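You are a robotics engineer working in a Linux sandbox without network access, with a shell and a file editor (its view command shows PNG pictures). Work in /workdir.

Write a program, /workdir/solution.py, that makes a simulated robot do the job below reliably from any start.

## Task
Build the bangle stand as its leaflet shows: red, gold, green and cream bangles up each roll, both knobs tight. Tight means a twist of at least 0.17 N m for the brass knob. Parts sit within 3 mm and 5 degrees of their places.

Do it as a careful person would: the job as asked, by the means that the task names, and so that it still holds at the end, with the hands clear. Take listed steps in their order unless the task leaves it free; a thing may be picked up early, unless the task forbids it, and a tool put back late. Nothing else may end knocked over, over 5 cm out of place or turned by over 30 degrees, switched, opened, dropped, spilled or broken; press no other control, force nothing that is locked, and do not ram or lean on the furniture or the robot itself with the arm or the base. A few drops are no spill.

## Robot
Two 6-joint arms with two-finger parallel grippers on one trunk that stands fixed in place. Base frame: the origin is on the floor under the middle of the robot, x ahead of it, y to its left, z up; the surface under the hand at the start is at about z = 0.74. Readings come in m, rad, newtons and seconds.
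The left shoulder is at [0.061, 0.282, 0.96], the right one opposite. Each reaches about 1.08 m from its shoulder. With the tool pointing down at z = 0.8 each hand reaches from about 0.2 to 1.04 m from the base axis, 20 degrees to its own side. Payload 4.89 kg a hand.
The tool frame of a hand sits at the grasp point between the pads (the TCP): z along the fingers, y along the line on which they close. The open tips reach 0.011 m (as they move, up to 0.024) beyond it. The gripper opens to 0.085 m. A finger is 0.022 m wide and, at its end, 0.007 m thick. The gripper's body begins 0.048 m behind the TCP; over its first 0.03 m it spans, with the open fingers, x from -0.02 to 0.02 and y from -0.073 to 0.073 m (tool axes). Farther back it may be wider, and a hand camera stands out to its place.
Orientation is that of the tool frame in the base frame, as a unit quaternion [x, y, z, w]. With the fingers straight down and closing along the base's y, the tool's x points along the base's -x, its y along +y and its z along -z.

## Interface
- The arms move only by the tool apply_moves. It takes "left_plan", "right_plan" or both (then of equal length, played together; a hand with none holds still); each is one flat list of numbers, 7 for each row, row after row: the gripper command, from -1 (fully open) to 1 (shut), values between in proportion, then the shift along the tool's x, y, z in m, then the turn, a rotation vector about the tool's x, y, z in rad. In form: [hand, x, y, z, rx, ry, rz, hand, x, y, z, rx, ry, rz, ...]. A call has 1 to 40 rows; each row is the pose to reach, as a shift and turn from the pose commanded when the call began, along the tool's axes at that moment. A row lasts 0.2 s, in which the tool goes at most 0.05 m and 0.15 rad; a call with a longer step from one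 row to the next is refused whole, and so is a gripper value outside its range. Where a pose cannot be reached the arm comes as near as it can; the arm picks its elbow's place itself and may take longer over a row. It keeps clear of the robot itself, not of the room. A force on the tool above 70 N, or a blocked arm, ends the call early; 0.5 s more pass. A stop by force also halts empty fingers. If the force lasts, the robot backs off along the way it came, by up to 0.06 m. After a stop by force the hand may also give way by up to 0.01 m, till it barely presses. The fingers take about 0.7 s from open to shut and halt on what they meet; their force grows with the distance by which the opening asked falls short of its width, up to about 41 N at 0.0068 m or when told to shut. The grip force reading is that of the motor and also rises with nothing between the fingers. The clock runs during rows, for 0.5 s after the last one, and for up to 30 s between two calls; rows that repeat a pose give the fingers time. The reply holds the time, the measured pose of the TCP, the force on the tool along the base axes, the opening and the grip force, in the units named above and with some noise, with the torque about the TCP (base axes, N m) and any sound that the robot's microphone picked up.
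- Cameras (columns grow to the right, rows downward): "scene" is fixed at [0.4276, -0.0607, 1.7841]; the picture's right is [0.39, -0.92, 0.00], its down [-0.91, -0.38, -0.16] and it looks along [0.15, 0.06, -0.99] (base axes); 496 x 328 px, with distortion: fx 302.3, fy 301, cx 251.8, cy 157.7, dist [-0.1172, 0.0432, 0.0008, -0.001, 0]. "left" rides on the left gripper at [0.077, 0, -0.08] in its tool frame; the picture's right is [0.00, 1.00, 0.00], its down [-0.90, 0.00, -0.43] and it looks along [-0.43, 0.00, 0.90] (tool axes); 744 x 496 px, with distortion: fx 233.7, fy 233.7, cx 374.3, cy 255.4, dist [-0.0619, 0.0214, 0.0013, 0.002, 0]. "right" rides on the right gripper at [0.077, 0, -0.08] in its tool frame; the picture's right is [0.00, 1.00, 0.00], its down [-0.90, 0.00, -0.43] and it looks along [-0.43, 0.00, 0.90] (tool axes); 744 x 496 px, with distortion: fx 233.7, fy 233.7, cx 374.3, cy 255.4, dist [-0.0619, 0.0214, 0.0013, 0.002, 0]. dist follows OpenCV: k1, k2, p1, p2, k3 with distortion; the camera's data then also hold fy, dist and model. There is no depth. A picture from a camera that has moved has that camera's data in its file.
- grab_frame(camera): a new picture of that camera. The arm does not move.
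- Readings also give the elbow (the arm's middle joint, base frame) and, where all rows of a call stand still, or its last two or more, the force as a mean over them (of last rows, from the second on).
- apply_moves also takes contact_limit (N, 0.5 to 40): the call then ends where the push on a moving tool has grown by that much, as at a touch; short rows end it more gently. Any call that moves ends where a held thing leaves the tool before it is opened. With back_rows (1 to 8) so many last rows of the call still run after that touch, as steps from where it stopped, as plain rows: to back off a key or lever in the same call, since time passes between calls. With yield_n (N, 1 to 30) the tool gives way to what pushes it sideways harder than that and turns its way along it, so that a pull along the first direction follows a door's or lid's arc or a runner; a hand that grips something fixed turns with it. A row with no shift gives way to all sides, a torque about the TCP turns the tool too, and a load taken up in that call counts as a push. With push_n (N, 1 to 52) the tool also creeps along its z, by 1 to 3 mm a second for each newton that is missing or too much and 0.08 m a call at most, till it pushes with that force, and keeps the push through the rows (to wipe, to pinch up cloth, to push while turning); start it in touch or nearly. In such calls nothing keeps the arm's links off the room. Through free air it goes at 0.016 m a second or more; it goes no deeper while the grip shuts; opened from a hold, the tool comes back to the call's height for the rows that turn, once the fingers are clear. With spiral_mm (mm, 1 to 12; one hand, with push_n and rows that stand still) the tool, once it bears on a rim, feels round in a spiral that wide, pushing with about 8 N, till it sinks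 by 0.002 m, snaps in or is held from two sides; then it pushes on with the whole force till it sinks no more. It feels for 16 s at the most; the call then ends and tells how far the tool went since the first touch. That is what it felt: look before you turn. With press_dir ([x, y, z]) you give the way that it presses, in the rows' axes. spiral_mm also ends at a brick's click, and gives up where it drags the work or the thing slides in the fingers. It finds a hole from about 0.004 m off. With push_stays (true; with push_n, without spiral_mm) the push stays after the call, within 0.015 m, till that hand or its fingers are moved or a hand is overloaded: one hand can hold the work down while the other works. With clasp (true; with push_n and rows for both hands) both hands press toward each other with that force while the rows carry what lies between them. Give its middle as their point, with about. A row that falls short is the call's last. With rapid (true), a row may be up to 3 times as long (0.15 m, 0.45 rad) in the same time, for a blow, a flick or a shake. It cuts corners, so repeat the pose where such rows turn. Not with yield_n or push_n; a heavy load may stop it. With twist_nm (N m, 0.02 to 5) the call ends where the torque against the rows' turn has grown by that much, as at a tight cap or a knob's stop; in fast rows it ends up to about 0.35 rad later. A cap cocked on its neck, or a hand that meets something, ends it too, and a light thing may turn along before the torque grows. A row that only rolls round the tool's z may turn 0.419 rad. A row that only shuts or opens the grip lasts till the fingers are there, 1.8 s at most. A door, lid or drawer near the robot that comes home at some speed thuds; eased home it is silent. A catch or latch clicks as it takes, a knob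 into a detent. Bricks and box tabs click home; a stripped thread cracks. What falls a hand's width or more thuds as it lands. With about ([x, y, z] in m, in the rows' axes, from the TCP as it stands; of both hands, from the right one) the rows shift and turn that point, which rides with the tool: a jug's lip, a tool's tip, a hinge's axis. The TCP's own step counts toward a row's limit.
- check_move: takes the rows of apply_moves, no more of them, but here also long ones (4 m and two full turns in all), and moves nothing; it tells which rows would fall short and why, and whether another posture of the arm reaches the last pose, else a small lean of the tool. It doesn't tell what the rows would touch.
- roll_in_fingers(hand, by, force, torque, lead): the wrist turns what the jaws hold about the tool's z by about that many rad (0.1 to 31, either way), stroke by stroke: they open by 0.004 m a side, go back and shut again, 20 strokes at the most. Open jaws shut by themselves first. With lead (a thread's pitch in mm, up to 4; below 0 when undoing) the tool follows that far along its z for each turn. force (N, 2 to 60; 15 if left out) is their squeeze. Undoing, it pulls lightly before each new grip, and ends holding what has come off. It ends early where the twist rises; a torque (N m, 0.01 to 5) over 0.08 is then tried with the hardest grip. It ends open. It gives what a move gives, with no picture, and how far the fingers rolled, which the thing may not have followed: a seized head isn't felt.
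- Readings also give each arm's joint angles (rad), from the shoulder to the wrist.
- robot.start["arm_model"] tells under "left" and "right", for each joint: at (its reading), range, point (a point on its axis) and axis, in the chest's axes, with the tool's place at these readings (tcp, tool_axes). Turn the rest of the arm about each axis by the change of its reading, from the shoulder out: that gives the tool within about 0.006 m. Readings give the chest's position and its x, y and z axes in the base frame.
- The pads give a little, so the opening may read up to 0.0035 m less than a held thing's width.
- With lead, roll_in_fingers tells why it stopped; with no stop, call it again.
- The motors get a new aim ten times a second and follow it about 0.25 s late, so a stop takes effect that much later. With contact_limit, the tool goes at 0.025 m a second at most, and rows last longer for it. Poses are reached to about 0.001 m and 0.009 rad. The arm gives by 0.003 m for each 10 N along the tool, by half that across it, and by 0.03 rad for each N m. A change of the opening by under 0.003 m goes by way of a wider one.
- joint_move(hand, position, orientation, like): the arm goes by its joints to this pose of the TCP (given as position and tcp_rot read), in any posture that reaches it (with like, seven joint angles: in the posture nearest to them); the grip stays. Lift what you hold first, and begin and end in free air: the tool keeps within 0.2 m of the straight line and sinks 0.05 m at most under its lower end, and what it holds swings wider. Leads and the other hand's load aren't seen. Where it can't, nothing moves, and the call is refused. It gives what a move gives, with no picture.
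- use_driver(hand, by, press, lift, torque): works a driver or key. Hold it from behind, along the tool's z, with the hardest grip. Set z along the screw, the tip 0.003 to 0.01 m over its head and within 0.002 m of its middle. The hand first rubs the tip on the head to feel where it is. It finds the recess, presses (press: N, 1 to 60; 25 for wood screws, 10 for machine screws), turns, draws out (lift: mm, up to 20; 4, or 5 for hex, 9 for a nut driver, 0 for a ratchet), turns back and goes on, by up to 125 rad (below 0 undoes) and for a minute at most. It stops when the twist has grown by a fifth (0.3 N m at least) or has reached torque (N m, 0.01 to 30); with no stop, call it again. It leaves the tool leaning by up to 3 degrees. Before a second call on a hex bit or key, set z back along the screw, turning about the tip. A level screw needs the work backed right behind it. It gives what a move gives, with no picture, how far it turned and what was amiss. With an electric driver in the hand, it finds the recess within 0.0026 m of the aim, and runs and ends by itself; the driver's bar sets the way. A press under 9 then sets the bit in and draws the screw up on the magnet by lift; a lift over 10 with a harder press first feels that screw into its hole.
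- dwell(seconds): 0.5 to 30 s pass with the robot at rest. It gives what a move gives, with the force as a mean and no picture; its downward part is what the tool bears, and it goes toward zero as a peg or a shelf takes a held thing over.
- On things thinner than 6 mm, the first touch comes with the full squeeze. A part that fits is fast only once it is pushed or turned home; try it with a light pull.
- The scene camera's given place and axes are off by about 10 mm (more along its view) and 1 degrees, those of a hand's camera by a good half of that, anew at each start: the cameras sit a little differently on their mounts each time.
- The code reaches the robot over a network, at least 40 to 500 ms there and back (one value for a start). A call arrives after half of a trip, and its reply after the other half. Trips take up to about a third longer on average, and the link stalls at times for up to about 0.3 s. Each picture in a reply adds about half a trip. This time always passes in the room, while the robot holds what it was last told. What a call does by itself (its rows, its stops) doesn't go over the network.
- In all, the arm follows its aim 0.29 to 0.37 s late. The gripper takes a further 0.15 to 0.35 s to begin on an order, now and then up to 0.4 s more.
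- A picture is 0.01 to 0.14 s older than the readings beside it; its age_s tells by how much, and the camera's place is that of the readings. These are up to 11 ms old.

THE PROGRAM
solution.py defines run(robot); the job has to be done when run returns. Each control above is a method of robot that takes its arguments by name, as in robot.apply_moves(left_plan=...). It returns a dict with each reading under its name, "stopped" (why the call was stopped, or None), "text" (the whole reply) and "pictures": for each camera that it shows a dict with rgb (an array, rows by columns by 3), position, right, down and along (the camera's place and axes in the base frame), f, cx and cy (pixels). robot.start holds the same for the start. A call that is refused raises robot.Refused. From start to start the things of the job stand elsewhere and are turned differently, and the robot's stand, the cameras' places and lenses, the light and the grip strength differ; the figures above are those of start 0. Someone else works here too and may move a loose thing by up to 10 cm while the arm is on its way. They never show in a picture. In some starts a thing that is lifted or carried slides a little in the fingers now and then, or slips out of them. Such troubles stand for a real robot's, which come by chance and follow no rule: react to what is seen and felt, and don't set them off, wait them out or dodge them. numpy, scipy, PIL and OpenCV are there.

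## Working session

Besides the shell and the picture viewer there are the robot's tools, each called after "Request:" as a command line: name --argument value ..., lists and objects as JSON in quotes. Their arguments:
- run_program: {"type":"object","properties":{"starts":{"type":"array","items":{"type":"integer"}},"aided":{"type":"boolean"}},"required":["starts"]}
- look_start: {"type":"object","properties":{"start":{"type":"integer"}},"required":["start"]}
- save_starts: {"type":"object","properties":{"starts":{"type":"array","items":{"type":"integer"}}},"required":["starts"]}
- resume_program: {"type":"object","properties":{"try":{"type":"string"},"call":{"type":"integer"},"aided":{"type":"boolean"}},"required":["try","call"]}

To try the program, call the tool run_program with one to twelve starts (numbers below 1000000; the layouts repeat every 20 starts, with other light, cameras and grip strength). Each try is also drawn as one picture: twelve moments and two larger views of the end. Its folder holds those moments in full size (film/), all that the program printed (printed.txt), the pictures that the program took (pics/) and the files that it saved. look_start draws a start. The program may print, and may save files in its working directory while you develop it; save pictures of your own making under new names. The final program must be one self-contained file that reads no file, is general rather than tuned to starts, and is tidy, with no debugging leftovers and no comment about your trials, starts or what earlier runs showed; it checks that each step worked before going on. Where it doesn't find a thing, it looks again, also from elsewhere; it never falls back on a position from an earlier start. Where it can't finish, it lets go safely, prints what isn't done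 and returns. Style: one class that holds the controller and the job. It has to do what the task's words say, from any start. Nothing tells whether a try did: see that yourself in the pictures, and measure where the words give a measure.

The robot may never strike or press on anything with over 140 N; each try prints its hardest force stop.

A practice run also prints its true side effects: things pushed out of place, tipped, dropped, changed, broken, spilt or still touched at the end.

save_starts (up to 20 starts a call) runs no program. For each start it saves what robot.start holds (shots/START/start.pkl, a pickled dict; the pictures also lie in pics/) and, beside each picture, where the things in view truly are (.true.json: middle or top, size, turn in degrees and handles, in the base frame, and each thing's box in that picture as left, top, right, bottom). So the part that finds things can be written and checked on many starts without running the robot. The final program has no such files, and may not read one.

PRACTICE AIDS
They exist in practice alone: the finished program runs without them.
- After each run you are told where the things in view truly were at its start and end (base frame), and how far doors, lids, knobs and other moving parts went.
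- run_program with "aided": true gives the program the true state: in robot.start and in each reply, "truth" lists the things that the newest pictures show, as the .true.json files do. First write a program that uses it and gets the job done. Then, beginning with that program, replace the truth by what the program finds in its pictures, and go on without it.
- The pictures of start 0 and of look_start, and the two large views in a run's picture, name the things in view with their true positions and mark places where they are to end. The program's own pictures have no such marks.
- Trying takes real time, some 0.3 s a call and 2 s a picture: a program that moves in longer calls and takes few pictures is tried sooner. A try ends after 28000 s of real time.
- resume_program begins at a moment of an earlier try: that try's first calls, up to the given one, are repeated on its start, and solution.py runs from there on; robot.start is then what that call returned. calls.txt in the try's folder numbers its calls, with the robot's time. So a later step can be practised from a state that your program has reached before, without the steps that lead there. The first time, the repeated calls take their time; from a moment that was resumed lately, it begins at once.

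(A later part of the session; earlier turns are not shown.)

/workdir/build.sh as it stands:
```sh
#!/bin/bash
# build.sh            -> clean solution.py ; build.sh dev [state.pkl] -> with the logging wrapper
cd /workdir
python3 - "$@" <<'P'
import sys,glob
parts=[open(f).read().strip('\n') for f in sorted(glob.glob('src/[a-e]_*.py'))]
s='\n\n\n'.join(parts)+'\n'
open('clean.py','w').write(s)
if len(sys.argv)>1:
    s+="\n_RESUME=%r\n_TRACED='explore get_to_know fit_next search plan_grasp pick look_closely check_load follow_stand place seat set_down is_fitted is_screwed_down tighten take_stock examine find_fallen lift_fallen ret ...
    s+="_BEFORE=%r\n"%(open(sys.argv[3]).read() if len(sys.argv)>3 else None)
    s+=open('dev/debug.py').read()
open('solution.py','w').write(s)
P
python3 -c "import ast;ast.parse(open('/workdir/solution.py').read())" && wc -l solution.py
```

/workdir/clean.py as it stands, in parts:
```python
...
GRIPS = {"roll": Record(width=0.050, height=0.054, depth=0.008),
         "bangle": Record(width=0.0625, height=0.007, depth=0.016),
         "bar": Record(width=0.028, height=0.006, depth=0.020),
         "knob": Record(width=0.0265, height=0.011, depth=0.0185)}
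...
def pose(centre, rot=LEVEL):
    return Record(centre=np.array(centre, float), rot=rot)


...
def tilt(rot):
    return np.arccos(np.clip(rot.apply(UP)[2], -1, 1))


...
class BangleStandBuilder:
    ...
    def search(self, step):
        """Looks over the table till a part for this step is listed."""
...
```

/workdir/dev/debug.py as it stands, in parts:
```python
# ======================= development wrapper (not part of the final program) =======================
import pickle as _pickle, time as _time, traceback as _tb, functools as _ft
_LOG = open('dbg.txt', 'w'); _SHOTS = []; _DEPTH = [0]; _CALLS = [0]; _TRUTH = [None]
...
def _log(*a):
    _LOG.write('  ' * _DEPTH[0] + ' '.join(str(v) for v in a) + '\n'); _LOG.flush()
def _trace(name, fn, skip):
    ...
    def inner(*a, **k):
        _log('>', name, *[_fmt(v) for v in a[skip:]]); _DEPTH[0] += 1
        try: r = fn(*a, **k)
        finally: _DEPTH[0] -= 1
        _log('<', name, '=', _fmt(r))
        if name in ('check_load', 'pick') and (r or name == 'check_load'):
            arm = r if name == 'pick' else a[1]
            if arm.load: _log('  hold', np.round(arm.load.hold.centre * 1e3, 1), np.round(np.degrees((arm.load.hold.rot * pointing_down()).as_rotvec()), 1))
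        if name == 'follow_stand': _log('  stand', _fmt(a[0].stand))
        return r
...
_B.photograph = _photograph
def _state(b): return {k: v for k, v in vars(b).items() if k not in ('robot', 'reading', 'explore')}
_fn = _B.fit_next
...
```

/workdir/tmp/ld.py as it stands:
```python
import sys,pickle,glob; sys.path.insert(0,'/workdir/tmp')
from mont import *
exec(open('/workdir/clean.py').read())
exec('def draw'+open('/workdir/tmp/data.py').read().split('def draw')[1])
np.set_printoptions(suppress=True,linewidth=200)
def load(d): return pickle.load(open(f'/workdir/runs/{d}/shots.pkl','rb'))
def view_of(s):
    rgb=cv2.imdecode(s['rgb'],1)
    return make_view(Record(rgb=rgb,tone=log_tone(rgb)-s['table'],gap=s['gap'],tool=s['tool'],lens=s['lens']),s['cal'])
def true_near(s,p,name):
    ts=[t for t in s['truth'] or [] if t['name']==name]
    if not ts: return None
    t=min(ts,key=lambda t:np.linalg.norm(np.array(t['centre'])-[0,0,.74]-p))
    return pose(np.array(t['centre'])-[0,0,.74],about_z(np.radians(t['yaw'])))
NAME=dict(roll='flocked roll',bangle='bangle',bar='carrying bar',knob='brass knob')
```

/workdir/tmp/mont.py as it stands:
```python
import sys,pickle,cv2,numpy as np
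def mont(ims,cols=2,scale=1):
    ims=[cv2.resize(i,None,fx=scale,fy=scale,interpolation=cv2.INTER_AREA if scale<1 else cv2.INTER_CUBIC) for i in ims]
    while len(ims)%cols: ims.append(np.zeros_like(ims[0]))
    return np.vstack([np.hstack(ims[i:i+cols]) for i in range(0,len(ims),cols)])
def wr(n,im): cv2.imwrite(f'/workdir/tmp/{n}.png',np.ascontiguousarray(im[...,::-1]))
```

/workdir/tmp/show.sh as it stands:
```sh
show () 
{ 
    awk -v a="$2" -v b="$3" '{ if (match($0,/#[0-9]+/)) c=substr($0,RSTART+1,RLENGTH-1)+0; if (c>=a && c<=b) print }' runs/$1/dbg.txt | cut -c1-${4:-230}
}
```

```bash
cd /workdir; sed -i "s/^import pickle as _pickle, /import warnings; warnings.simplefilter('ignore')\nimport pickle as _pickle, /" dev/debug.py; grep -v "TRUE hold" runs/026_start10/dbg.txt | head -120 | cut -c1-200 | sed 's/T=\[[^]]*\]//'
```

```text
> retrieve roll [0.808, 0.179, 0.214]
  > find_fallen roll [0.808, 0.179, 0.214]
    #1 t=123.8 apply r n=3  p=[419.5, -449.8, 310.0] F=[-0.4, 0.4, 0.0]  gap=0.0855 0.1  
    #2 t=125.7 apply l n=4  p=[823.4, 181.3, 279.9] F=[0.1, -0.4, 0.6]  gap=0.062 0.1  
    #3 picture 0
    . fallen {kind=roll pose=P(797.2 80.2 24.6|-95.9 90.0 0.0) score=0.9312}
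    . fallen {kind=roll pose=P(797.2 80.2 24.6|-95.9 90.0 0.0) score=0.9312}
    > examine roll [0.797, 0.08, 0.025]
      #4 t=130.4 apply l n=12  p=[784.9, 108.6, 179.6] F=[0.0, 0.6, -0.5]  gap=0.062 0.0  
      #5 picture 1
      #6 t=132.8 apply l n=4  p=[784.7, 108.8, 214.5] F=[-0.4, 0.6, 0.1]  gap=0.062 0.2  
      #7 t=136.3 apply l n=12  p=[763.5, 79.7, 180.0] F=[-0.2, -0.2, -0.5]  gap=0.062 0.1  
      #8 picture 2
      #9 t=138.7 apply l n=4  p=[762.7, 78.6, 215.5] F=[0.1, 0.2, -0.4]  gap=0.062 0.0  
      #10 t=142.1 apply l n=12  p=[783.6, 51.6, 180.2] F=[0.8, -1.1, 0.0]  gap=0.062 0.1  
      #11 picture 3
      . fallen {kind=roll pose=P(797.1 80.3 25.1|-6.2 63.9 -89.8) score=0.9897}
    < examine = {kind=roll pose=P(797.1 80.3 25.1|-6.2 63.9 -89.8) score=0.9897 arm=left view=view}
  < find_fallen = {kind=roll pose=P(797.1 80.3 25.1|-6.2 63.9 -89.8) score=0.9897 arm=left view=view}
  > lift_fallen {kind=roll pose=P(797.1 80.3 25.1|-6.2 63.9 -89.8) score=0.9897 arm=left view=view}
    #12 t=145.7 apply l n=2  p=[783.5, 51.6, 180.4] F=[-0.3, -0.1, -1.0]  gap=0.0657 0.1  
    #13 t=147.5 apply l n=4  p=[784.1, 52.2, 214.7] F=[0.5, -0.2, 0.3]  gap=0.0657 0.1  
    #14 t=150.2 apply l n=8  p=[796.4, 76.0, 213.8] F=[0.1, -0.2, -0.3]  gap=0.0657 0.1  
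    #15 t=156.3 apply l n=13 {'contact_limit': 8} p=[796.5, 76.8, 85.6] F=[-1.2, 0.8, -0.1]  gap=0.0657 0.1  
    #16 t=159.4 apply l n=5 {'contact_limit': 8} p=[796.7, 76.3, 35.6] F=[0.6, -0.1, -0.2]  gap=0.0657 0.1  
    #17 t=161.2 apply l n=2  p=[796.8, 76.4, 35.8] F=[-0.2, 0.5, 0.7]  gap=0.0496 12.9  
  < lift_fallen = True
  > set_down left
    #18 t=163.9 apply l n=8  p=[796.7, 77.5, 215.4] F=[0.3, 0.3, -0.7]  gap=0.0496 13.0  
    #19 t=167.8 apply l n=14  p=[501.1, 0.1, 191.6] F=[-0.2, 0.3, -0.6]  gap=0.0496 12.8  
    #20 t=174.9 apply l n=16 {'contact_limit': 4} p=[499.6, -1.8, 47.2] F=[0.1, -0.2, 0.0]  gap=0.0496 13.0 stopped in row 16 (left hand): the force on the tool changed by as much
    #21 t=176.8 apply l n=2  p=[499.6, -1.7, 47.6] F=[-0.1, -0.4, -0.3]  gap=0.0617 0.0  
    #22 t=179.2 apply l n=7  p=[498.5, -1.7, 169.6] F=[-1.5, -0.7, 0.4]  gap=0.0617 0.0  
  < set_down = [0.5, -0.012, 0.042]
  > find_fallen roll [0.5, -0.012, 0.042]
    #23 t=181.0 apply l n=4  p=[499.6, -1.7, 214.3] F=[-0.1, -0.2, 0.1]  gap=0.0617 0.0  
    #24 t=186.1 apply l n=20  p=[420.5, 449.6, 309.9] F=[-0.8, -1.4, 0.5]  gap=0.0617 0.1  
    #25 t=187.4 apply l n=1  p=[420.5, 449.5, 309.9] F=[0.4, -0.2, 0.2]  gap=0.0617 0.1  
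    #26 t=191.4 apply r n=15  p=[518.1, -11.5, 279.6] F=[-0.4, 0.1, -0.3]  gap=0.0855 0.1  
    #27 picture 4
    . fallen {kind=roll pose=P(499.0 -8.7 39.0|0.0 0.0 0.0) score=0.9375}
    > examine roll [0.499, -0.009, 0.039]
      #28 t=195.8 apply r n=12  p=[484.5, 20.9, 179.6] F=[-0.6, -0.5, -0.4]  gap=0.0855 0.1  
      #29 picture 5
      #30 t=198.2 apply r n=4  p=[484.9, 20.9, 214.3] F=[0.3, 0.2, -0.2]  gap=0.0855 0.0  
      #31 t=201.6 apply r n=12  p=[464.5, -8.9, 182.3] F=[-0.2, 1.1, 0.0]  gap=0.0855 0.0  
      #32 picture 6
      #33 t=204.0 apply r n=4  p=[464.4, -8.8, 214.6] F=[0.2, -0.2, -0.5]  gap=0.0855 0.0  
      #34 t=207.5 apply r n=12  p=[484.3, -37.3, 179.6] F=[0.0, -0.9, -0.4]  gap=0.0855 0.0  
      #35 picture 7
      . fallen {kind=roll pose=P(499.1 -8.6 38.9|1.7 -0.2 0.0) score=0.9839}
    < examine = {kind=roll pose=P(499.1 -8.6 38.9|1.7 -0.2 0.0) score=0.9839 arm=right view=view}
  < find_fallen = {kind=roll pose=P(499.1 -8.6 38.9|1.7 -0.2 0.0) score=0.9839 arm=right view=view}
  > take_stock view [0.499, -0.009, 0.039] 0.05
  < take_stock = [{kind=roll pose=P(499.2 -8.6 39.0|0.0 0.0 0.0) score=0.9809 colours=[0.0, 0.0, 0.0, 0.0]}]
< retrieve = None
> fit_next
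  > search {kind=roll colour=None height=0.061 side=-1}
  < search = None
  > pick {kind=roll pose=P(600.7 -385.6 39.0|0.0 0.0 0.0) score=0.9834 colours=[0.0, 0.0, 0.0, 0.0]} {kind=roll colour=None height=0.061 side=-1}
    > plan_grasp {kind=roll pose=P(600.7 -385.6 39.0|0.0 0.0 0.0) score=0.9834 colours=[0.0, 0.0, 0.0, 0.0]} {kind=roll colour=None height=0.061 side=-1} [left, right]
    < plan_grasp = [right, 0.7125, 0]
    #36 t=211.4 apply r n=2  p=[484.3, -37.4, 179.7] F=[0.0, -0.8, -0.6]  gap=0.0642 0.1  
    #37 t=213.2 apply r n=4  p=[485.7, -37.9, 214.3] F=[-0.2, 0.6, 0.4]  gap=0.0643 0.0  
    #38 t=217.0 apply r n=13  p=[601.9, -386.6, 214.7] F=[0.8, -0.4, 0.0]  gap=0.0642 0.1  
    #39 picture 8
    > take_stock view [0.601, -0.386, 0.039] 0.16
    < take_stock = [{kind=roll pose=P(600.4 -384.8 39.0|0.0 0.0 0.0) score=0.9834 colours=[0.0, 0.0, 0.0, 0.0]}, {kind=bangle pose=P(676.2 -245.4 7.0|0.0 0.0 0.0) score=0.6802 colours=[0.0, 20.6749992
    #40 t=223.1 apply r n=11 {'contact_limit': 8} p=[598.9, -384.2, 111.9] F=[-0.7, 0.0, -0.4]  gap=0.0642 0.1  
    #41 t=224.6 apply r n=2  p=[599.0, -384.3, 112.0] F=[0.5, -0.8, -0.7]  gap=0.0642 0.0  
    > look_closely right {kind=roll pose=P(600.4 -384.8 39.0|0.0 0.0 0.0) score=0.9834 colours=[0.0, 0.0, 0.0, 0.0]}
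      #42 picture 9
      . fit [P(600.3 -384.9 39.0|0.0 0.0 0.0), 0.9621]
    < look_closely = view
    #43 t=226.9 apply r n=3  p=[599.9, -384.2, 111.1] F=[-0.3, 0.3, 0.5]  gap=0.0642 0.0  
    #44 t=229.8 apply r n=5 {'contact_limit': 8} p=[599.5, -386.1, 62.4] F=[0.2, -0.5, -0.9]  gap=0.0642 0.1  
    #45 t=232.3 apply r n=2  p=[599.5, -386.0, 62.6] F=[0.7, 0.3, 0.5]  gap=0.0499 15.5  
    > look_closely right {kind=roll pose=P(600.3 -384.9 39.0|0.0 0.0 0.0) score=0.9834 colours=[0.0, 0.0, 0.0, 0.0]}
      #46 picture 10
      . fit [P(600.5 -385.3 39.0|0.0 0.0 0.0), 0.9836]
    < look_closely = view
  < pick = right
    hold [-1.5  0.  23.6] [ 0.  -0.3 -0.2]
  > place right {kind=roll colour=None height=0.061 side=-1}
    #47 t=235.7 apply r n=8  p=[601.6, -387.2, 214.0] F=[0.1, -0.8, -0.3]  gap=0.0499 16.2  
    #48 t=239.6 apply r n=14  p=[680.8, -27.1, 201.6] F=[-0.3, -0.1, 0.3]  gap=0.0499 15.8  
    #49 picture 11
    > check_load right view
      . fit [P(682.4 -27.2 177.8|-0.1 0.1 -0.0), 0.9355]
    < check_load = True
      hold [-1.5  0.  23.6] [ 0.  -0.3 -0.2]
    > follow_stand right view
      . granite 0.98 P(686.6 24.1 22.0|86.5 0.0 0.0)
    < follow_stand = True
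      stand P(686.6 24.1 22.0|86.5 0.0 0.0)
    > seat right P(682.0 -27.8 201.6|-0.2 -0.3 0.0) P(682.0 -27.8 84.6|-0.2 -0.3 0.0)
      #50 t=242.0 apply r n=3  p=[681.8, -27.5, 201.3] F=[0.1, 0.0, -0.7]  gap=0.0499 15.6  
      #51 t=243.4 apply r n=1 {'contact_limit': 5} p=[681.9, -28.2, 192.4] F=[0.6, 0.0, -0.7]  gap=0.0499 16.2  
      #52 t=249.1 apply r n=11 {'contact_limit': 5} p=[681.4, -27.6, 84.5] F=[0.3, -0.1, 0.5]  gap=0.0499 16.1 stopped in row 11 (right hand): the force on the tool changed by as mu
    < seat = True
  < place = True
  #53 t=251.1 apply r n=2  p=[681.4, -27.6, 84.5] F=[-0.4, -0.3, 0.7]  gap=0.0624 0.1  
  #54 t=253.1 apply r n=5  p=[681.6, -28.2, 170.1] F=[0.9, 0.0, 1.0]  gap=0.0624 0.0  
  > is_fitted right {kind=roll colour=None height=0.061 side=-1}
    #55 picture 12
    > follow_stand right view
      . granite 0.98 P(686.6 24.1 22.0|86.5 0.0 0.0)
    < follow_stand = True
      stand P(686.6 24.1 22.0|86.5 0.0 0.0)
    . fit [P(682.9 -27.6 61.0|86.5 0.0 0.0), 0.9036]
    . filled 0.9238
  < is_fitted = True
< fit_next = True
> fit_next
  > search {kind=roll colour=None height=0.061 side=1}
  < search = None
  > pick {kind=roll pose=P(499.2 -8.6 39.0|0.0 0.0 0.0) score=0.9809 colours=[0.0, 0.0, 0.0, 0.0]} {kind=roll colour=None height=0.061 side=1}
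    > plan_grasp {kind=roll pose=P(499.2 -8.6 39.0|0.0 0.0 0.0) score=0.9809 colours=[0.0, 0.0, 0.0, 0.0]} {kind=roll colour=None height=0.061 side=1} [left, right]
    < plan_grasp = [right, 0, 0]
    #56 t=256.5 apply r n=2  p=[681.6, -28.2, 170.0] F=[0.4, 0.7, 0.3]  gap=0.0643 0.1  
```

View /workdir/runs/026_start10/film.png

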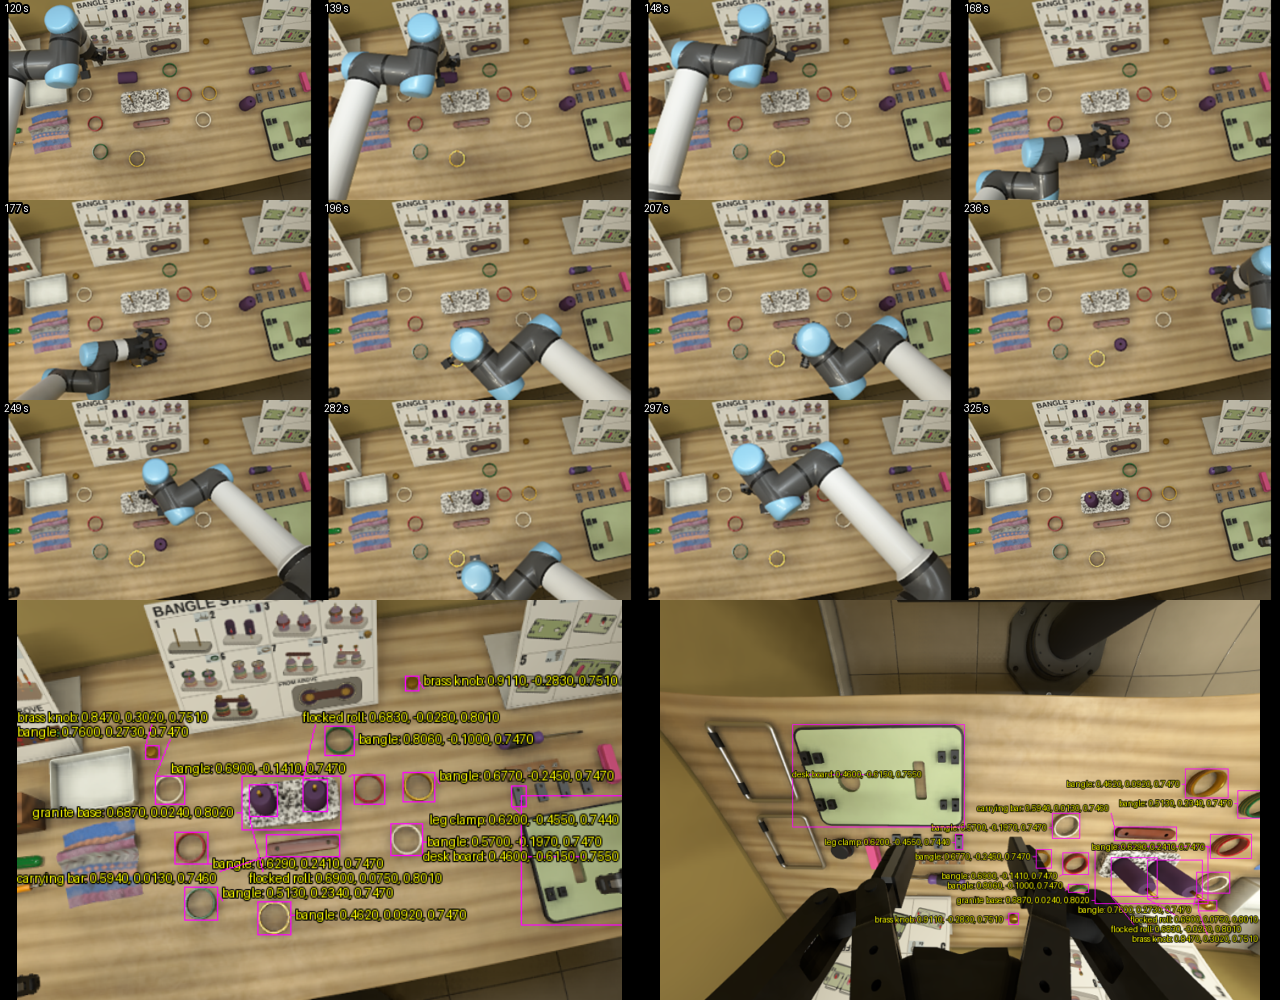

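```bash
cd /workdir; cat > dev/drops.py <<'E'
import random as _random
_rng = _random.Random(int(abs(b.reading['left_position'][0]) * 1e4) + SEED)
def _install(b, rng, chances):
    real = b.robot.r
    class Dropper:
        start = real.start; Refused = real.Refused
        plan = {}
        def __getattr__(s, n): return getattr(real, n)
        def apply_moves(s, **k):
            name = 'left' if 'left_plan' in k else 'right'
            arm = [a for a in b.arms if a.name == name][0]
            rows = np.array(k[name + '_plan']).reshape(-1, 7)
            if arm.load and len(k) == 1 and np.abs(rows[:, 1:]).max() > 0:
                if not hasattr(arm.load, 'when'):
                    arm.load.when = rng.randint(4, 24) if arm.load.stood and rng.random() < chances[arm.load.kind] else 999
                if arm.load.when < len(rows):
                    at = max(arm.load.when - 2, 0); g = rows[0, 0]
                    rows[at:, 0] = 1 - 2 * (GRIPS[arm.load.kind].width + 0.003) / 0.085
                    real.apply_moves(**{name + '_plan': rows[:at + 5].ravel().tolist()})
                    r = real.apply_moves(**{name + '_plan': [g, 0, 0, 0, 0, 0, 0] * 6})
                    r['stopped'] = 'DROP'; arm.load.when = 999; _CALLS[0] += 1
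                    return r
                arm.load.when -= len(rows)
            return real.apply_moves(**k)
    b.robot.r = Dropper()
_install(b, _rng, CHANCES)
b.tighten = lambda arm, step: True
E
sed -i "s/('robot', 'reading', 'explore')/('robot', 'reading', 'explore', 'tighten')/" dev/debug.py
python3 - <<'E'
s=open('/workdir/dev/debug.py').read()
s=s.replace("        if name == 'follow_stand'","""        if name == 'examine' and r and _TRUTH[0]:
            t = min(_TRUTH[0], key=lambda t: np.linalg.norm(np.array(t['centre']) - [0, 0, .74] - r.pose.centre))
            _log('  EXAM', r.kind, 'at', (r.pose.centre * 1e3).round().tolist(), 'tilt %.0f score %.2f' % (np.degrees(tilt(r.pose.rot)), r.score), '| true', t['name'], 'err', ((r.pose.centre - t['centre'] + [0, 0, .74]) * 1e3).round().tolist(), 'tilt', t.get('tilt'))
        if name == 'follow_stand'""")
open('/workdir/dev/debug.py','w').write(s)
E
cat > tmp/rec.py <<'E'
import sys,re,glob
for pat in sys.argv[1:]:
  for d in sorted(glob.glob(f'/workdir/runs/{pat}*')):
    L=open(d+'/dbg.txt').read().split('\n'); print('==',d.split('/')[-1]); call=0; kind=''; out=''; pic=0
    for l in L:
        s=l.strip(); m=re.match(r'#(\d+)',s)
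        if m: call=int(m.group(1))
        m=re.match(r'#\d+ picture (\d+)',s)
        if m: pic=m.group(1)
        if s.startswith('> pick'): kind=re.findall(r'kind=(\w+) colour=(\w+)',s)[0]; kind=kind[0] if kind[1]=='None' else kind[1]
        if 'DROP' in s or 'left the tool' in s: out+=f'\n #{call} {kind} {"drop" if "DROP" in s else "SLIP"} '+re.search(r'p=\[[^]]*\]',s).group(0)
        elif s.startswith('#') and 'stopped' in s and not re.search('as much as was asked|torque grew|it sank',s): out+=f'\n #{call} {kind} '+s[s.find('stopped'):][:110]
        elif 'out of reach' in s: out+=f'\n #{call} out of reach'
        if s.startswith('EXAM'): out+=f'\n     #{call} p{pic} '+s[5:].replace('.0,',',').replace('.0]',']')
        if re.match(r'< (examine|find_fallen) = None|< (lift_fallen|seat|check_load|tighten|is_screwed_down|pick) = (False|None)',s): out+=f' | #{call} p{pic} '+s[2:]
        if 'Traceback' in s: out+=' TRACEBACK'
    print(out.strip('\n'))
E
(echo "SEED=1; CHANCES=dict(roll=0.65,bangle=0.35,bar=0.6,knob=0.65)"; cat dev/drops.py) > dev/b2.py; ./build.sh dev - dev/b2.py
```

```text
1596 solution.py
```

Request:
run_program --starts '[16,17,18,19]' --aided true

```text
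start 16: the program ran to its end; ended at 2737 s after 1162 calls; force stops 0; side effects: bg roll1 was dropped, not set down; bg knob1 was dropped, not set down; picture: runs/027_start16/film.png
truly, at the start (base frame, m): granite base middle [0.747, -0.027, 0.802], turned -97.0 degrees; bangle middle [0.686, 0.261, 0.747], turned -83.0 degrees; bangle middle [0.867, -0.09, 0.747], turned -19.0 degrees; bangle middle [0.626, -0.339, 0.747], turned 86.0 degrees; bangle middle [0.843, 0.142, 0.747], turned 33.0 degrees; bangle middle [0.689, 0.16, 0.747], turned -33.0 degrees; bangle middle [0.971, -0.314, 0.747], turned -68.0 degrees; bangle middle [0.594, -0.053, 0.747], turned -33.0 degrees; bangle middle [0.586, 0.163, 0.747], turned -128.0 degrees; flocked roll middle [0.788, 0.235, 0.779], turned 13.0 degrees; flocked roll middle [0.872, 0.043, 0.779], turned 156.0 degrees; carrying bar middle [0.561, -0.188, 0.746], turned -173.0 degrees; brass knob middle [0.948, 0.281, 0.751], turned 118.0 degrees; brass knob middle [0.828, -0.197, 0.751], turned -100.0 degrees; clamp screw middle [0.72, -0.505, 0.754], turned 90.0 degrees; leg clamp middle [0.67, -0.505, 0.744], turned 0.0 degrees
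truly, at the end (base frame, m): granite base middle [0.747, -0.027, 0.802], turned -96.0 degrees; bangle middle [0.754, 0.025, 0.769], turned -164.0 degrees; bangle middle [0.742, -0.079, 0.769], turned -47.0 degrees; bangle middle [0.74, -0.079, 0.783], turned 85.0 degrees; bangle middle [0.753, 0.024, 0.783], turned 51.0 degrees; bangle middle [0.752, 0.025, 0.797], turned -26.0 degrees; bangle middle [0.742, -0.079, 0.797], turned -108.0 degrees; bangle middle [0.742, -0.079, 0.811], turned -31.0 degrees; bangle middle [0.753, 0.024, 0.811], turned 146.0 degrees; flocked roll middle [0.753, 0.025, 0.801], turned -26.0 degrees; flocked roll middle [0.741, -0.079, 0.801], turned 91.0 degrees; carrying bar middle [0.748, -0.028, 0.846], turned -96.0 degrees; brass knob middle [0.753, 0.024, 0.87], turned 23.0 degrees; brass knob middle [0.742, -0.079, 0.87], turned -110.0 degrees; desk board middle [0.51, -0.665, 0.755], turned -90.0 degrees; leg clamp middle [0.67, -0.505, 0.744], turned 0.0 degrees
cpu 176 clock 2736.6 left 0

start 17: the program ran to its end; ended at 1446 s after 723 calls; force stops 1, the hardest at 70 N; side effects: bg knob0 was dropped, not set down; bg roll1 was dropped, not set down; bg roll0 was dropped, not set down; picture: runs/027_start17/film.png
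truly, at the start (base frame, m): granite base middle [0.635, -0.064, 0.802], turned -82.0 degrees; bangle middle [0.425, 0.169, 0.747], turned 112.0 degrees; bangle middle [0.509, -0.347, 0.747], turned 143.0 degrees; bangle middle [0.707, -0.23, 0.747], turned 92.0 degrees; bangle middle [0.649, 0.118, 0.747], turned 154.0 degrees; bangle middle [0.767, 0.12, 0.747], turned 167.0 degrees; bangle middle [0.763, -0.016, 0.747], turned -138.0 degrees; bangle middle [0.442, 0.049, 0.747], turned -44.0 degrees; bangle middle [0.584, 0.221, 0.747], turned -107.0 degrees; flocked roll middle [0.56, 0.118, 0.779], turned -79.0 degrees; flocked roll middle [0.719, -0.409, 0.779], turned -44.0 degrees; carrying bar middle [0.45, -0.087, 0.746], turned 9.0 degrees; brass knob middle [0.855, 0.236, 0.751], turned -134.0 degrees; brass knob middle [0.435, -0.186, 0.751], turned 58.0 degrees; duster middle [0.583, 0.384, 0.746], its own corners [[0.501, 0.299, 0.744], [0.661, 0.305, 0.741], [0.649, 0.463, 0.743], [0.495, 0.458, 0.741]], 80% lying open; clamp screw middle [0.62, -0.505, 0.754], turned 90.0 degrees
truly, at the end (base frame, m): granite base middle [0.634, -0.066, 0.802], turned -82.0 degrees; bangle middle [0.627, -0.014, 0.769], turned 112.0 degrees; bangle middle [0.642, -0.117, 0.769], turned 143.0 degrees; bangle middle [0.642, -0.117, 0.783], turned 92.0 degrees; bangle middle [0.626, -0.014, 0.783], turned 153.0 degrees; bangle middle [0.627, -0.014, 0.797], turned -152.0 degrees; bangle middle [0.641, -0.116, 0.797], turned -75.0 degrees; bangle middle [0.625, -0.016, 0.811], turned -47.0 degrees; bangle middle [0.641, -0.117, 0.811], turned -149.0 degrees; flocked roll middle [0.627, -0.015, 0.801], turned -83.0 degrees; flocked roll middle [0.641, -0.117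, 0.801], turned -21.0 degrees; carrying bar middle [0.634, -0.065, 0.846], turned -82.0 degrees; brass knob middle [-0.015, 0.179, 0.057], turned 154.0 degrees; brass knob middle [0.627, -0.014, 0.87], turned 70.0 degrees; leg clamp middle [0.57, -0.505, 0.744], turned 0.0 degrees; sleeved shaft middle [0.55, 0.569, 0.746], turned -88.0 degrees
Stopped: no knob was found. Not done: knob
cpu 99 clock 1445.9 left 1

start 18: the program ran to its end; ended at 1307 s after 652 calls; force stops 0; side effects: none; picture: runs/027_start18/film.png
truly, at the start (base frame, m): granite base middle [0.649, 0.026, 0.802], turned -97.0 degrees; bangle middle [0.561, 0.215, 0.747], turned -145.0 degrees; bangle middle [0.48, -0.112, 0.747], turned -101.0 degrees; bangle middle [0.535, -0.234, 0.747], turned -144.0 degrees; bangle middle [0.663, 0.21, 0.747], turned 73.0 degrees; bangle middle [0.454, 0.224, 0.747], turned 149.0 degrees; bangle middle [0.828, -0.287, 0.747], turned 76.0 degrees; bangle middle [0.8, -0.023, 0.747], turned 26.0 degrees; bangle middle [0.58, 0.335, 0.747], turned -124.0 degrees; flocked roll middle [0.487, 0.125, 0.779], turned 165.0 degrees; flocked roll middle [0.509, 0.005, 0.779], turned -23.0 degrees; carrying bar middle [0.721, -0.192, 0.746], turned 87.0 degrees; brass knob middle [0.807, 0.122, 0.751], turned -120.0 degrees; brass knob middle [0.805, -0.125, 0.751], turned 90.0 degrees; clamp screw middle [0.67, -0.405, 0.754], turned 90.0 degrees; leg clamp middle [0.62, -0.405, 0.744], turned 0.0 degrees
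truly, at the end (base frame, m): granite base middle [0.649, 0.025, 0.802], turned -97.0 degrees; bangle middle [0.656, 0.077, 0.769], turned -151.0 degrees; bangle middle [0.642, -0.027, 0.769], turned -104.0 degrees; bangle middle [0.642, -0.026, 0.783], turned 145.0 degrees; bangle middle [0.655, 0.077, 0.783], turned 75.0 degrees; bangle middle [0.654, 0.077, 0.797], turned 96.0 degrees; bangle middle [0.643, -0.026, 0.797], turned 105.0 degrees; bangle middle [0.641, -0.026, 0.811], turned 26.0 degrees; bangle middle [0.653, 0.077, 0.811], turned -179.0 degrees; flocked roll middle [0.655, 0.077, 0.801], turned 165.0 degrees; flocked roll middle [0.643, -0.026, 0.801], turned -161.0 degrees; carrying bar middle [0.75, 0.007, 0.754], turned 81.0 degrees; brass knob middle [0.807, 0.122, 0.751], turned -120.0 degrees; brass knob middle [0.805, -0.125, 0.751], turned 90.0 degrees; desk board middle [0.46, -0.565, 0.755], turned -90.0 degrees; leg clamp middle [0.62, -0.457, 0.744], turned 0.0 degrees
Stopped: the bar could not be fitted. Not done: bar, knob, knob
cpu 123 clock 1306.9 left 3

start 19: the program ran to its end; ended at 2279 s after 1044 calls; force stops 0; side effects: none; picture: runs/027_start19/film.png
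truly, at the start (base frame, m): granite base middle [0.672, -0.022, 0.802], turned -96.0 degrees; bangle middle [0.562, 0.283, 0.747], turned 2.0 degrees; bangle middle [0.665, -0.21, 0.747], turned 5.0 degrees; bangle middle [0.433, -0.1, 0.747], turned -37.0 degrees; bangle middle [0.576, 0.141, 0.747], turned 122.0 degrees; bangle middle [0.465, 0.16, 0.747], turned 105.0 degrees; bangle middle [0.759, -0.346, 0.747], turned 135.0 degrees; bangle middle [0.543, -0.173, 0.747], turned -5.0 degrees; bangle middle [0.669, 0.257, 0.747], turned -145.0 degrees; flocked roll middle [0.763, 0.17, 0.779], turned 141.0 degrees; flocked roll middle [0.553, -0.311, 0.779], turned -60.0 degrees; carrying bar middle [0.486, 0.027, 0.746], turned 34.0 degrees; brass knob middle [0.835, 0.296, 0.751], turned -174.0 degrees; brass knob middle [0.784, -0.008, 0.751], turned 107.0 degrees; clamp screw middle [0.62, -0.455, 0.754], turned 90.0 degrees; leg clamp middle [0.57, -0.455, 0.744], turned 0.0 degrees
truly, at the end (base frame, m): granite base middle [0.678, -0.028, 0.802], turned -92.0 degrees; bangle middle [0.679, 0.024, 0.769], turned -53.0 degrees; bangle middle [0.676, -0.079, 0.769], turned 13.0 degrees; bangle middle [0.675, -0.082, 0.783], turned -28.0 degrees; bangle middle [0.671, 0.03, 0.828], turned 133.0 degrees; bangle middle [0.69, 0.021, 0.84], turned 100.0 degrees; bangle middle [0.667, -0.075, 0.828], turned -130.0 degrees; bangle middle [0.543, -0.173, 0.747], turned -5.0 degrees; bangle middle [0.669, 0.257, 0.747], turned -145.0 degrees; flocked roll middle [0.679, 0.024, 0.801], turned 144.0 degrees; flocked roll middle [0.677, -0.081, 0.801], turned -27.0 degrees; carrying bar middle [0.486, 0.027, 0.746], turned 34.0 degrees; brass knob middle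 [0.835, 0.296, 0.751], turned -174.0 degrees; brass knob middle [0.784, -0.008, 0.751], turned 107.0 degrees; leg clamp middle [0.57, -0.455, 0.744], turned 0.0 degrees; duster middle [0.583, 0.434, 0.746], its own corners [[0.501, 0.349, 0.744], [0.661, 0.355, 0.741], [0.649, 0.513, 0.743], [0.495, 0.508, 0.741]], 80% lying open
Stopped: no green bangle was found. Not done: green bangle, cream bangle, cream bangle, bar, knob, knob
cpu 288 clock 2278.5 left 6
```

```bash
cd /workdir; python3 tmp/rec.py 027 | cut -c1-330
```

```text
== 027_start16
 #54 roll drop p=[751.1, 23.3, 201.9]
     #73 p28 roll at [875, 129, 24] tilt 90 score 0.93 | true flocked roll err [0, 0, -1] tilt 90
     #95 p32 roll at [502, 50, 25] tilt 90 score 0.94 | true flocked roll err [-0, 0, -0] tilt 90
     #119 p36 roll at [501, 50, 24] tilt 90 score 0.94 | true flocked roll err [0, -0, -1] tilt 90
     #143 p40 roll at [500, 51, 25] tilt 90 score 0.94 | true flocked roll err [-0, -0, -0] tilt 90
     #168 p44 roll at [500, 52, 25] tilt 90 score 0.94 | true flocked roll err [-0, -0, -0] tilt 90
     #191 p48 roll at [503, 50, 25] tilt 90 score 0.89 | true flocked roll err [0, -0, -0] tilt 90 | #264 p69 examine = None
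     #277 p73 roll at [505, 52, 24] tilt 90 score 0.88 | true flocked roll err [0, -0, -1] tilt 90
     #303 p77 roll at [561, 53, 39] tilt 0 score 0.99 | true flocked roll err [-1, 0, -0] tilt 0
 #316 roll drop p=[563.1, 54.8, 214.0]
     #334 p88 roll at [563, 53, 39] tilt 0 score 0.98 | true flocked roll err [-0, 0, -0] tilt 0
 #347 roll drop p=[562.0, 53.6, 214.9]
     #365 p99 roll at [527, 163, 25] tilt 90 score 0.95 | true flocked roll err [0, 0, -0] tilt 90
     #392 p103 roll at [561, 54, 38] tilt 0 score 0.99 | true flocked roll err [0, -0, -1] tilt 0 | #465 p120 pick = None
 #546 green drop p=[688.5, 157.6, 215.4]
     #564 p146 bangle at [688, 158, 7] tilt 2 score 0.89 | true bangle err [-0, -0, 0] tilt 0
 #577 green drop p=[687.0, 158.3, 214.6] | #595 p157 examine = None | #605 p160 examine = None
     #615 p163 bangle at [687, 159, 7] tilt 3 score 0.89 | true bangle err [0, 0, 0] tilt 0
 #629 green drop p=[754.3, 24.3, 161.5]
 #646 cream drop p=[731.3, 50.8, 216.3]
     #664 p178 bangle at [650, 179, 7] tilt 0 score 0.93 | true bangle err [-0, 1, 0] tilt 180
 #678 cream drop p=[733.8, 51.3, 213.9]
     #696 p189 bangle at [686, 141, 7] tilt 1 score 0.93 | true bangle err [-0, -0, 0] tilt 180
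 #709 cream drop p=[684.2, 141.5, 212.9]
     #728 p200 bangle at [691, 143, 7] tilt 1 score 0.94 | true bangle err [-1, -0, 0] tilt 180
 #833 knob drop p=[791.7, -147.7, 214.6]
     #851 p231 knob at [824, -118, 11] tilt 178 score 0.99 | true brass knob err [0, -0, 0] tilt 180
     #878 p235 knob at [497, -50, 14] tilt 89 score 0.90 | true brass knob err [0, 1, 0] tilt 90
     #903 p239 knob at [500, -49, 13] tilt 2 score 0.99 | true brass knob err [-0, -0, 2] tilt 0
 #916 knob drop p=[502.4, -48.3, 214.2]
     #934 p250 knob at [499, -48, 13] tilt 2 score 0.99 | true brass knob err [0, 0, 2] tilt 0
 #948 knob drop p=[739.9, -78.4, 212.9]
     #967 p261 knob at [603, -46, 13] tilt 93 score 0.93 | true brass knob err [-0, 0, -1] tilt 90
     #991 p265 knob at [504, -52, 13] tilt 2 score 0.98 | true brass knob err [-0, 0, 2] tilt 0
 #1004 knob drop p=[504.8, -51.4, 212.9]
     #1023 p276 knob at [503, -51, 13] tilt 3 score 0.98 | true brass knob err [-0, 0, 2] tilt 0
 #1037 knob drop p=[741.2, -79.4, 170.2] | #1057 p287 examine = None
     #1067 p290 knob at [597, -57, 11] tilt 179 score 1.00 | true brass knob err [0, 0, 0] tilt 180
     #1091 p294 knob at [501, -51, 14] tilt 89 score 0.92 | true brass knob err [-0, 1, 1] tilt 90
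     #1114 p298 knob at [502, -51, 14] tilt 90 score 0.91 | true brass knob err [0, 0, 1] tilt 90
     #1141 p302 knob at [501, -48, 13] tilt 2 score 0.98 | true brass knob err [0, -0, 2] tilt 0
== 027_start17
 #54 roll drop p=[627.3, -12.0, 202.5]
 #75 roll drop p=[640.6, -115.6, 191.6] | #77 p25 seat = False | #79 p26 check_load = False
 #147 gold drop p=[626.8, -12.8, 163.2] | #152 p42 seat = False | #154 p43 check_load = False
 #223 green drop p=[699.1, -71.7, 215.6]
 #235 green stopped in row 12 (right hand): the force on the tool passed its limit at 70 N (the readings are from after th | #242 p65 examine = None
     #251 p68 bangle at [734, -39, 6] tilt 1 score 0.92 | true bangle err [-0, -0, -1] tilt 0
 #289 cream drop p=[623.7, -16.6, 163.5]
 #358 knob drop p=[629.4, -14.0, 168.8]
     #379 p99 knob at [778, 242, 13] tilt 86 score 0.91 | true brass knob err [-0, -1, -1] tilt 90
     #403 p103 knob at [500, 49, 13] tilt 88 score 0.88 | true brass knob err [-0, -0, 0] tilt 90
     #429 p107 knob at [499, 53, 12] tilt 2 score 1.00 | true brass knob err [0, -0, 1] tilt 0
 #446 knob drop p=[641.4, -116.6, 168.5] | #451 p111 seat = False | #453 p112 check_load = False
     #472 p120 knob at [779, -85, 11] tilt 178 score 0.98 | true brass knob err [-0, -0, -0] tilt 180
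     #499 p124 knob at [499, -49, 14] tilt 89 score 0.92 | true brass knob err [-0, 1, 1] tilt 90
     #526 p128 knob at [500, -50, 12] tilt 2 score 0.98 | true brass knob err [0, -0, 1] tilt 0
 #541 knob drop p=[589.0, 3.9, 214.4] | #567 p143 examine = None | #590 p152 examine = None | #595 p154 find_fallen = None | #654 p175 examine = None | #667 p179 examine = None | #681 p184 examine = None | #700 p191 examine = None | #716 p197 examine = None | #722 p199 find_fallen = None
== 027_start18
 | #47 p19 pick = None | #49 p20 pick = None
 #85 roll drop p=[646.1, -25.6, 200.4]
     #105 p36 roll at [540, -38, 25] tilt 90 score 0.95 | true flocked roll err [-0, 0, -0] tilt 90
     #129 p40 roll at [520, -16, 39] tilt 0 score 0.98 | true flocked roll err [0, 0, -0] tilt 0
 #147 roll drop p=[642.2, -26.0, 201.3] | #150 p44 seat = False | #152 p45 check_load = False
 #239 gold drop p=[612.4, -85.6, 215.4]
     #257 p72 bangle at [547, -214, 8] tilt 3 score 0.95 | true bangle err [0, 1, 1] tilt 0
 #293 green drop p=[827.6, -286.5, 216.6]
     #311 p88 bangle at [816, -250, 6] tilt 2 score 0.95 | true bangle err [0, 1, -1] tilt 0
 #324 green drop p=[816.2, -253.0, 214.9]
     #345 p100 bangle at [816, -251, 7] tilt 2 score 0.97 | true bangle err [0, 0, -0] tilt 0
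 #359 green drop p=[643.5, -26.1, 161.2]
 #453 bar drop p=[651.2, 26.0, 166.7]
     #476 p132 bar at [606, 481, 8] tilt 13 score 0.58 | true duster err [-27, -3, 2] tilt None | #485 p132 lift_fallen = False
     #495 p136 bar at [606, 479, 6] tilt 9 score 0.50 | true duster err [-25, -5, -0] tilt None | #503 p136 lift_fallen = False
     #513 p140 bar at [604, 478, 6] tilt 13 score 0.54 | true duster err [-26, -6, 0] tilt None | #521 p140 lift_fallen = False
     #531 p144 bar at [605, 478, 2] tilt 19 score 0.50 | true duster err [-25, -6, -3] tilt None | #540 p144 lift_fallen = False | #551 p148 examine = None | #562 p152 examine = None | #589 p163 examine = None | #597 p166 find_fallen = None | #615 p173 pick = None | #621 p175 pick = None | #627 p177 pick = None | #633 p179 pick 
== 027_start19
 #77 roll drop p=[652.9, -102.9, 214.3]
     #95 p33 roll at [617, -182, 39] tilt 0 score 0.97 | true flocked roll err [0, 0, -0] tilt 0
 #114 roll drop p=[666.9, -74.3, 191.2] | #116 p37 seat = False | #118 p38 check_load = False
 #159 red drop p=[624.6, 142.0, 215.0]
     #177 p55 bangle at [548, 275, 7] tilt 2 score 0.89 | true bangle err [0, -0, -0] tilt 0
 #214 gold drop p=[677.8, 33.6, 160.3]
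 #253 green drop p=[666.7, -72.5, 213.3]
     #272 p80 bangle at [647, -89, 25] tilt 89 score 0.53 | true bangle err [-20, -16, -4] tilt 0
     #295 p84 bangle at [652, -107, 33] tilt 90 score 0.53 | true bangle err [-18, -30, 4] tilt 0 | #305 p84 lift_fallen = False | #315 p88 examine = None | #325 p91 examine = None
     #335 p94 bangle at [706, -181, 6] tilt 1 score 0.96 | true bangle err [-0, 0, -1] tilt 0 | #353 p99 seat = False | #358 p100 seat = False | #366 p102 seat = False | #371 p104 seat = False
     #389 p109 bangle at [646, -103, 26] tilt 89 score 0.60 | true bangle err [-24, -26, -3] tilt 0 | #399 p109 lift_fallen = False
     #409 p113 bangle at [520, -50, 7] tilt 2 score 0.92 | true bangle err [-0, 0, -0] tilt 0 | #429 p117 seat = False | #437 p119 seat = False | #442 p120 seat = False | #451 p122 seat = False
     #471 p128 bangle at [500, -73, 7] tilt 2 score 0.89 | true bangle err [-0, 0, 0] tilt 0 | #486 p132 seat = False | #491 p133 seat = False | #499 p135 seat = False | #505 p137 seat = False
     #525 p143 bangle at [501, -67, 7] tilt 2 score 0.92 | true bangle err [-1, 0, 0] tilt 0 | #542 p147 seat = False | #552 p149 seat = False | #560 p151 seat = False | #566 p152 seat = False
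     #586 p158 bangle at [500, -70, 7] tilt 2 score 0.91 | true bangle err [-0, -0, -0] tilt 0 | #604 p162 seat = False | #610 p164 seat = False | #614 p165 seat = False | #620 p166 seat = False | #628 p167 seat = False
     #649 p173 bangle at [498, -69, 8] tilt 3 score 0.88 | true bangle err [-0, -0, 1] tilt 0 | #667 p177 seat = False | #674 p179 seat = False | #681 p181 seat = False | #686 p182 seat = False
     #706 p188 bangle at [496, -68, 8] tilt 2 score 0.89 | true bangle err [-0, 0, 1] tilt 0
 #720 green drop p=[672.8, -79.3, 161.5]
 #740 green drop p=[677.5, 25.8, 163.4] | #741 p196 seat = False | #743 p197 check_load = False | #763 p205 examine = None
     #772 p208 bangle at [707, 18, 52] tilt 91 score 0.65 | true flocked roll err [29, -8, -9] tilt 0 | #778 p208 lift_fallen = False
     #789 p212 bangle at [693, -89, 53] tilt 90 score 0.59 | true flocked roll err [22, -11, -8] tilt 0 | #797 p212 lift_fallen = False
     #807 p216 bangle at [686, -98, 32] tilt 87 score 0.59 | true bangle err [15, -21, 3] tilt 0 | #812 p216 lift_fallen = False | #823 p220 examine = None
     #832 p223 bangle at [652, -83, 31] tilt 91 score 0.56 | true bangle err [-19, -6, 2] tilt 0 | #838 p223 lift_fallen = False
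     #849 p227 bangle at [866, 103, 31] tilt 91 score 0.55 | true brass knob err [82, 111, 20] tilt 0 | #855 p227 lift_fallen = False | #865 p231 examine = None
     #875 p234 bangle at [685, -91, 31] tilt 90 score 0.56 | true bangle err [14, -14, 2] tilt 0 | #883 p234 lift_fallen = False | #920 p250 examine = None
     #930 p253 bangle at [661, -96, 27] tilt 92 score 0.51 | true bangle err [-15, -17, -2] tilt 0 | #936 p253 lift_fallen = False
     #947 p257 bangle at [648, -95, 60] tilt 89 score 0.61 | true flocked roll err [-29, -14, -1] tilt 0 | #957 p257 lift_fallen = False
     #967 p261 bangle at [660, -97, 25] tilt 88 score 0.58 | true bangle err [-16, -18, -4] tilt 0 | #974 p261 lift_fallen = False | #984 p265 examine = None
     #993 p268 bangle at [661, -99, 33] tilt 89 score 0.58 | true bangle err [-14, -17, -10] tilt 0 | #998 p268 lift_fallen = False
     #1008 p272 bangle at [650, -94, 52] tilt 89 score 0.62 | true bangle err [-25, -12, 9] tilt 0 | #1016 p272 lift_fallen = False | #1026 p276 examine = None
     #1035 p279 bangle at [661, -99, 34] tilt 90 score 0.60 | true bangle err [-14, -17, -9] tilt 0 | #1042 p279 lift_fallen = False
```

```bash
cd /workdir; source tmp/show.sh; show 027_start17 233 237 260; show 027_start19 214 222 170 | grep -v "granite\|follow_stand\|stand P"; cd tmp; cat > t21.py <<'E'
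from ld import *
ims=[]
for a in sys.argv[1:]:
    d,i=a.split(':'); s=load(d)[int(i)]; v=view_of(s)
    im=v.rgb[:400,122:622].copy(); cv2.putText(im,a[9:],(5,20),0,0.6,(0,255,255),2); ims.append((255*(im/255.)**0.8).astype(np.uint8))
wr('a',mont(ims,3))
E
python3 t21.py 027_start17:63 027_start17:67 027_start18:124 027_start18:176 027_start19:65 027_start19:78 027_start19:79 027_start19:207 027_start16:31; python3 - <<'E'
from ld import *
for d,i,n in (('027_start18',176,'carrying bar'),('027_start19',79,'bangle'),('027_start19',207,'bangle')):
    print([(t['centre'],t['tilt'],t['yaw']) for t in load(d)[i]['truth'] if t['name']==n and t['centre'][2]>0.748])
E
```

```text
      #233 t=428.4 apply r n=16  p=[715.7, -71.4, 278.9] F=[0.5, 0.3, 0.3] T=[0.01, -0.01, -0.04] gap=0.0752 0.0  
      #234 picture 62
      . fallen {kind=bangle pose=P(733.6 -40.0 7.0|0.0 0.0 0.0) score=0.8627}
      . fallen {kind=bangle pose=P(866.3 -205.6 31.2|91.6 90.0 0.0) score=0.5583}
      . fallen {kind=bangle pose=P(616.1 -138.4 31.2|-150.1 90.0 0.0) score=0.5494}
      . fallen {kind=bangle pose=P(673.8 -121.7 53.2|-170.4 90.0 0.0) score=0.7098}
      . fallen {kind=bangle pose=P(651.0 -2.1 31.2|157.5 90.0 0.0) score=0.5961}
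      . fallen {kind=bangle pose=P(850.7 146.0 31.2|-175.4 90.0 0.0) score=0.2757}
      . fallen {kind=bangle pose=P(962.3 -264.7 31.2|59.4 90.0 0.0) score=0.9764}
      . fallen {kind=bangle pose=P(867.2 84.5 31.2|-80.7 90.0 0.0) score=0.6306}
      . fallen {kind=bangle pose=P(873.0 101.5 17.0|46.1 20.0 -0.0) score=0.5747}
      > examine bangle [0.962, -0.265, 0.031]
        #235 t=436.6 apply r n=12  p=[929.2, -238.9, 187.6] F=[0.6, 0.7, 3.2] T=[-0.03, 0.06, 0.04] gap=0.0814 1.6 stopped in row 12 (right hand): the force on the tool passed its limit at 70 N (the readings are from after the stop); the commanded pose is now 
        #236 picture 63
        #237 t=438.7 apply r n=3  p=[929.4, -238.9, 216.4] F=[-2.8, 1.2, 3.1] T=[0.04, -0.11, 0.09] gap=0.0748 0.0  ['stops so far: 1, the hardest at 70 N']
    #214 t=431.7 apply l n=9  p=[677.8, 33.6, 160.3] F=[-0.5, -0.7, -0.3] T=[-0.02, 0.0, -0.01] gap=0.0567 0.0 DROP 
  < place = False
  #215 t=433.3 apply l n=2  p=[677.8, 33.6, 160.3] F=[0.2, 0.2, 0.0] T=[-0.01, -0.01, 0.0] gap=0.0749 0.1  
  #216 t=434.8 apply l n=3  p=[677.5, 32.6, 169.6] F=[0.4, 0.6, -0.3] T=[0.03, 0.0, -0.01] gap=0.0749 0.1  
  > is_fitted left {kind=bangle colour=gold height=0.043 side=1}
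    #217 picture 64
    . rim 0.9524
  < is_fitted = True
< fit_next = True
> fit_next
  > search {kind=bangle colour=gold height=0.043 side=-1}
  < search = None
  > pick {kind=bangle pose=P(432.7 -99.8 7.0|0.0 0.0 0.0) score=0.6816 colours=[0.0, 9.505000114440918, 0.0, 0.0]} {kind=bangle colour=gold height=0.043 side=-1}
    > plan_grasp {kind=bangle pose=P(432.7 -99.8 7.0|0.0 0.0 0.0) score=0.6816 colours=[0.0, 9.505000114440918, 0.0, 0.0]} {kind=bangle colour=gold height=0.043 side=-1} 
    < plan_grasp = [right, 0, 0]
    #218 t=437.1 apply r n=2  p=[420.0, -450.9, 310.0] F=[0.3, -0.4, 0.4] T=[0.0, 0.02, -0.02] gap=0.0767 0.0  
    #219 t=438.8 apply l n=4  p=[677.9, 31.3, 214.5] F=[0.8, 0.8, -1.1] T=[0.0, -0.01, 0.01] gap=0.0749 0.0  
    #220 t=443.1 apply l n=17  p=[420.9, 449.1, 308.7] F=[0.1, 0.8, 0.0] T=[-0.02, 0.01, 0.04] gap=0.0749 0.0  
    #221 t=446.6 apply r n=13  p=[433.4, -100.0, 212.8] F=[0.6, 0.4, -0.3] T=[0.0, -0.02, -0.01] gap=0.0767 0.0  
    #222 picture 65
    > take_stock view [0.433, -0.1, 0.007] 0.16
    < take_stock = [{kind=bangle pose=P(433.5 -100.3 7.0|0.0 0.0 0.0) score=0.6816 colours=[0.0, 20.226999282836914, 0.0, 0.0]}, {kind=bangle pose=P(543.7 -172.6 7.0|0.0 
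[([0.75, 0.007, 0.754], 90, 81.0)]
[([0.677, 0.03, 0.769], 0, -57.0), ([0.667, -0.073, 0.769], 0, 4.0), ([0.666, -0.073, 0.783], 0, -37.0), ([0.668, 0.036, 0.828], 46, 131.0)]
[([0.678, 0.026, 0.769], 0, -55.0), ([0.671, -0.077, 0.769], 0, 11.0), ([0.678, -0.08, 0.828], 38, -6.0), ([0.67, 0.033, 0.828], 46, 130.0), ([0.689, 0.022, 0.84], 48, 96.0), ([0.659, -0.081, 0.842], 50, -173.0)]
```

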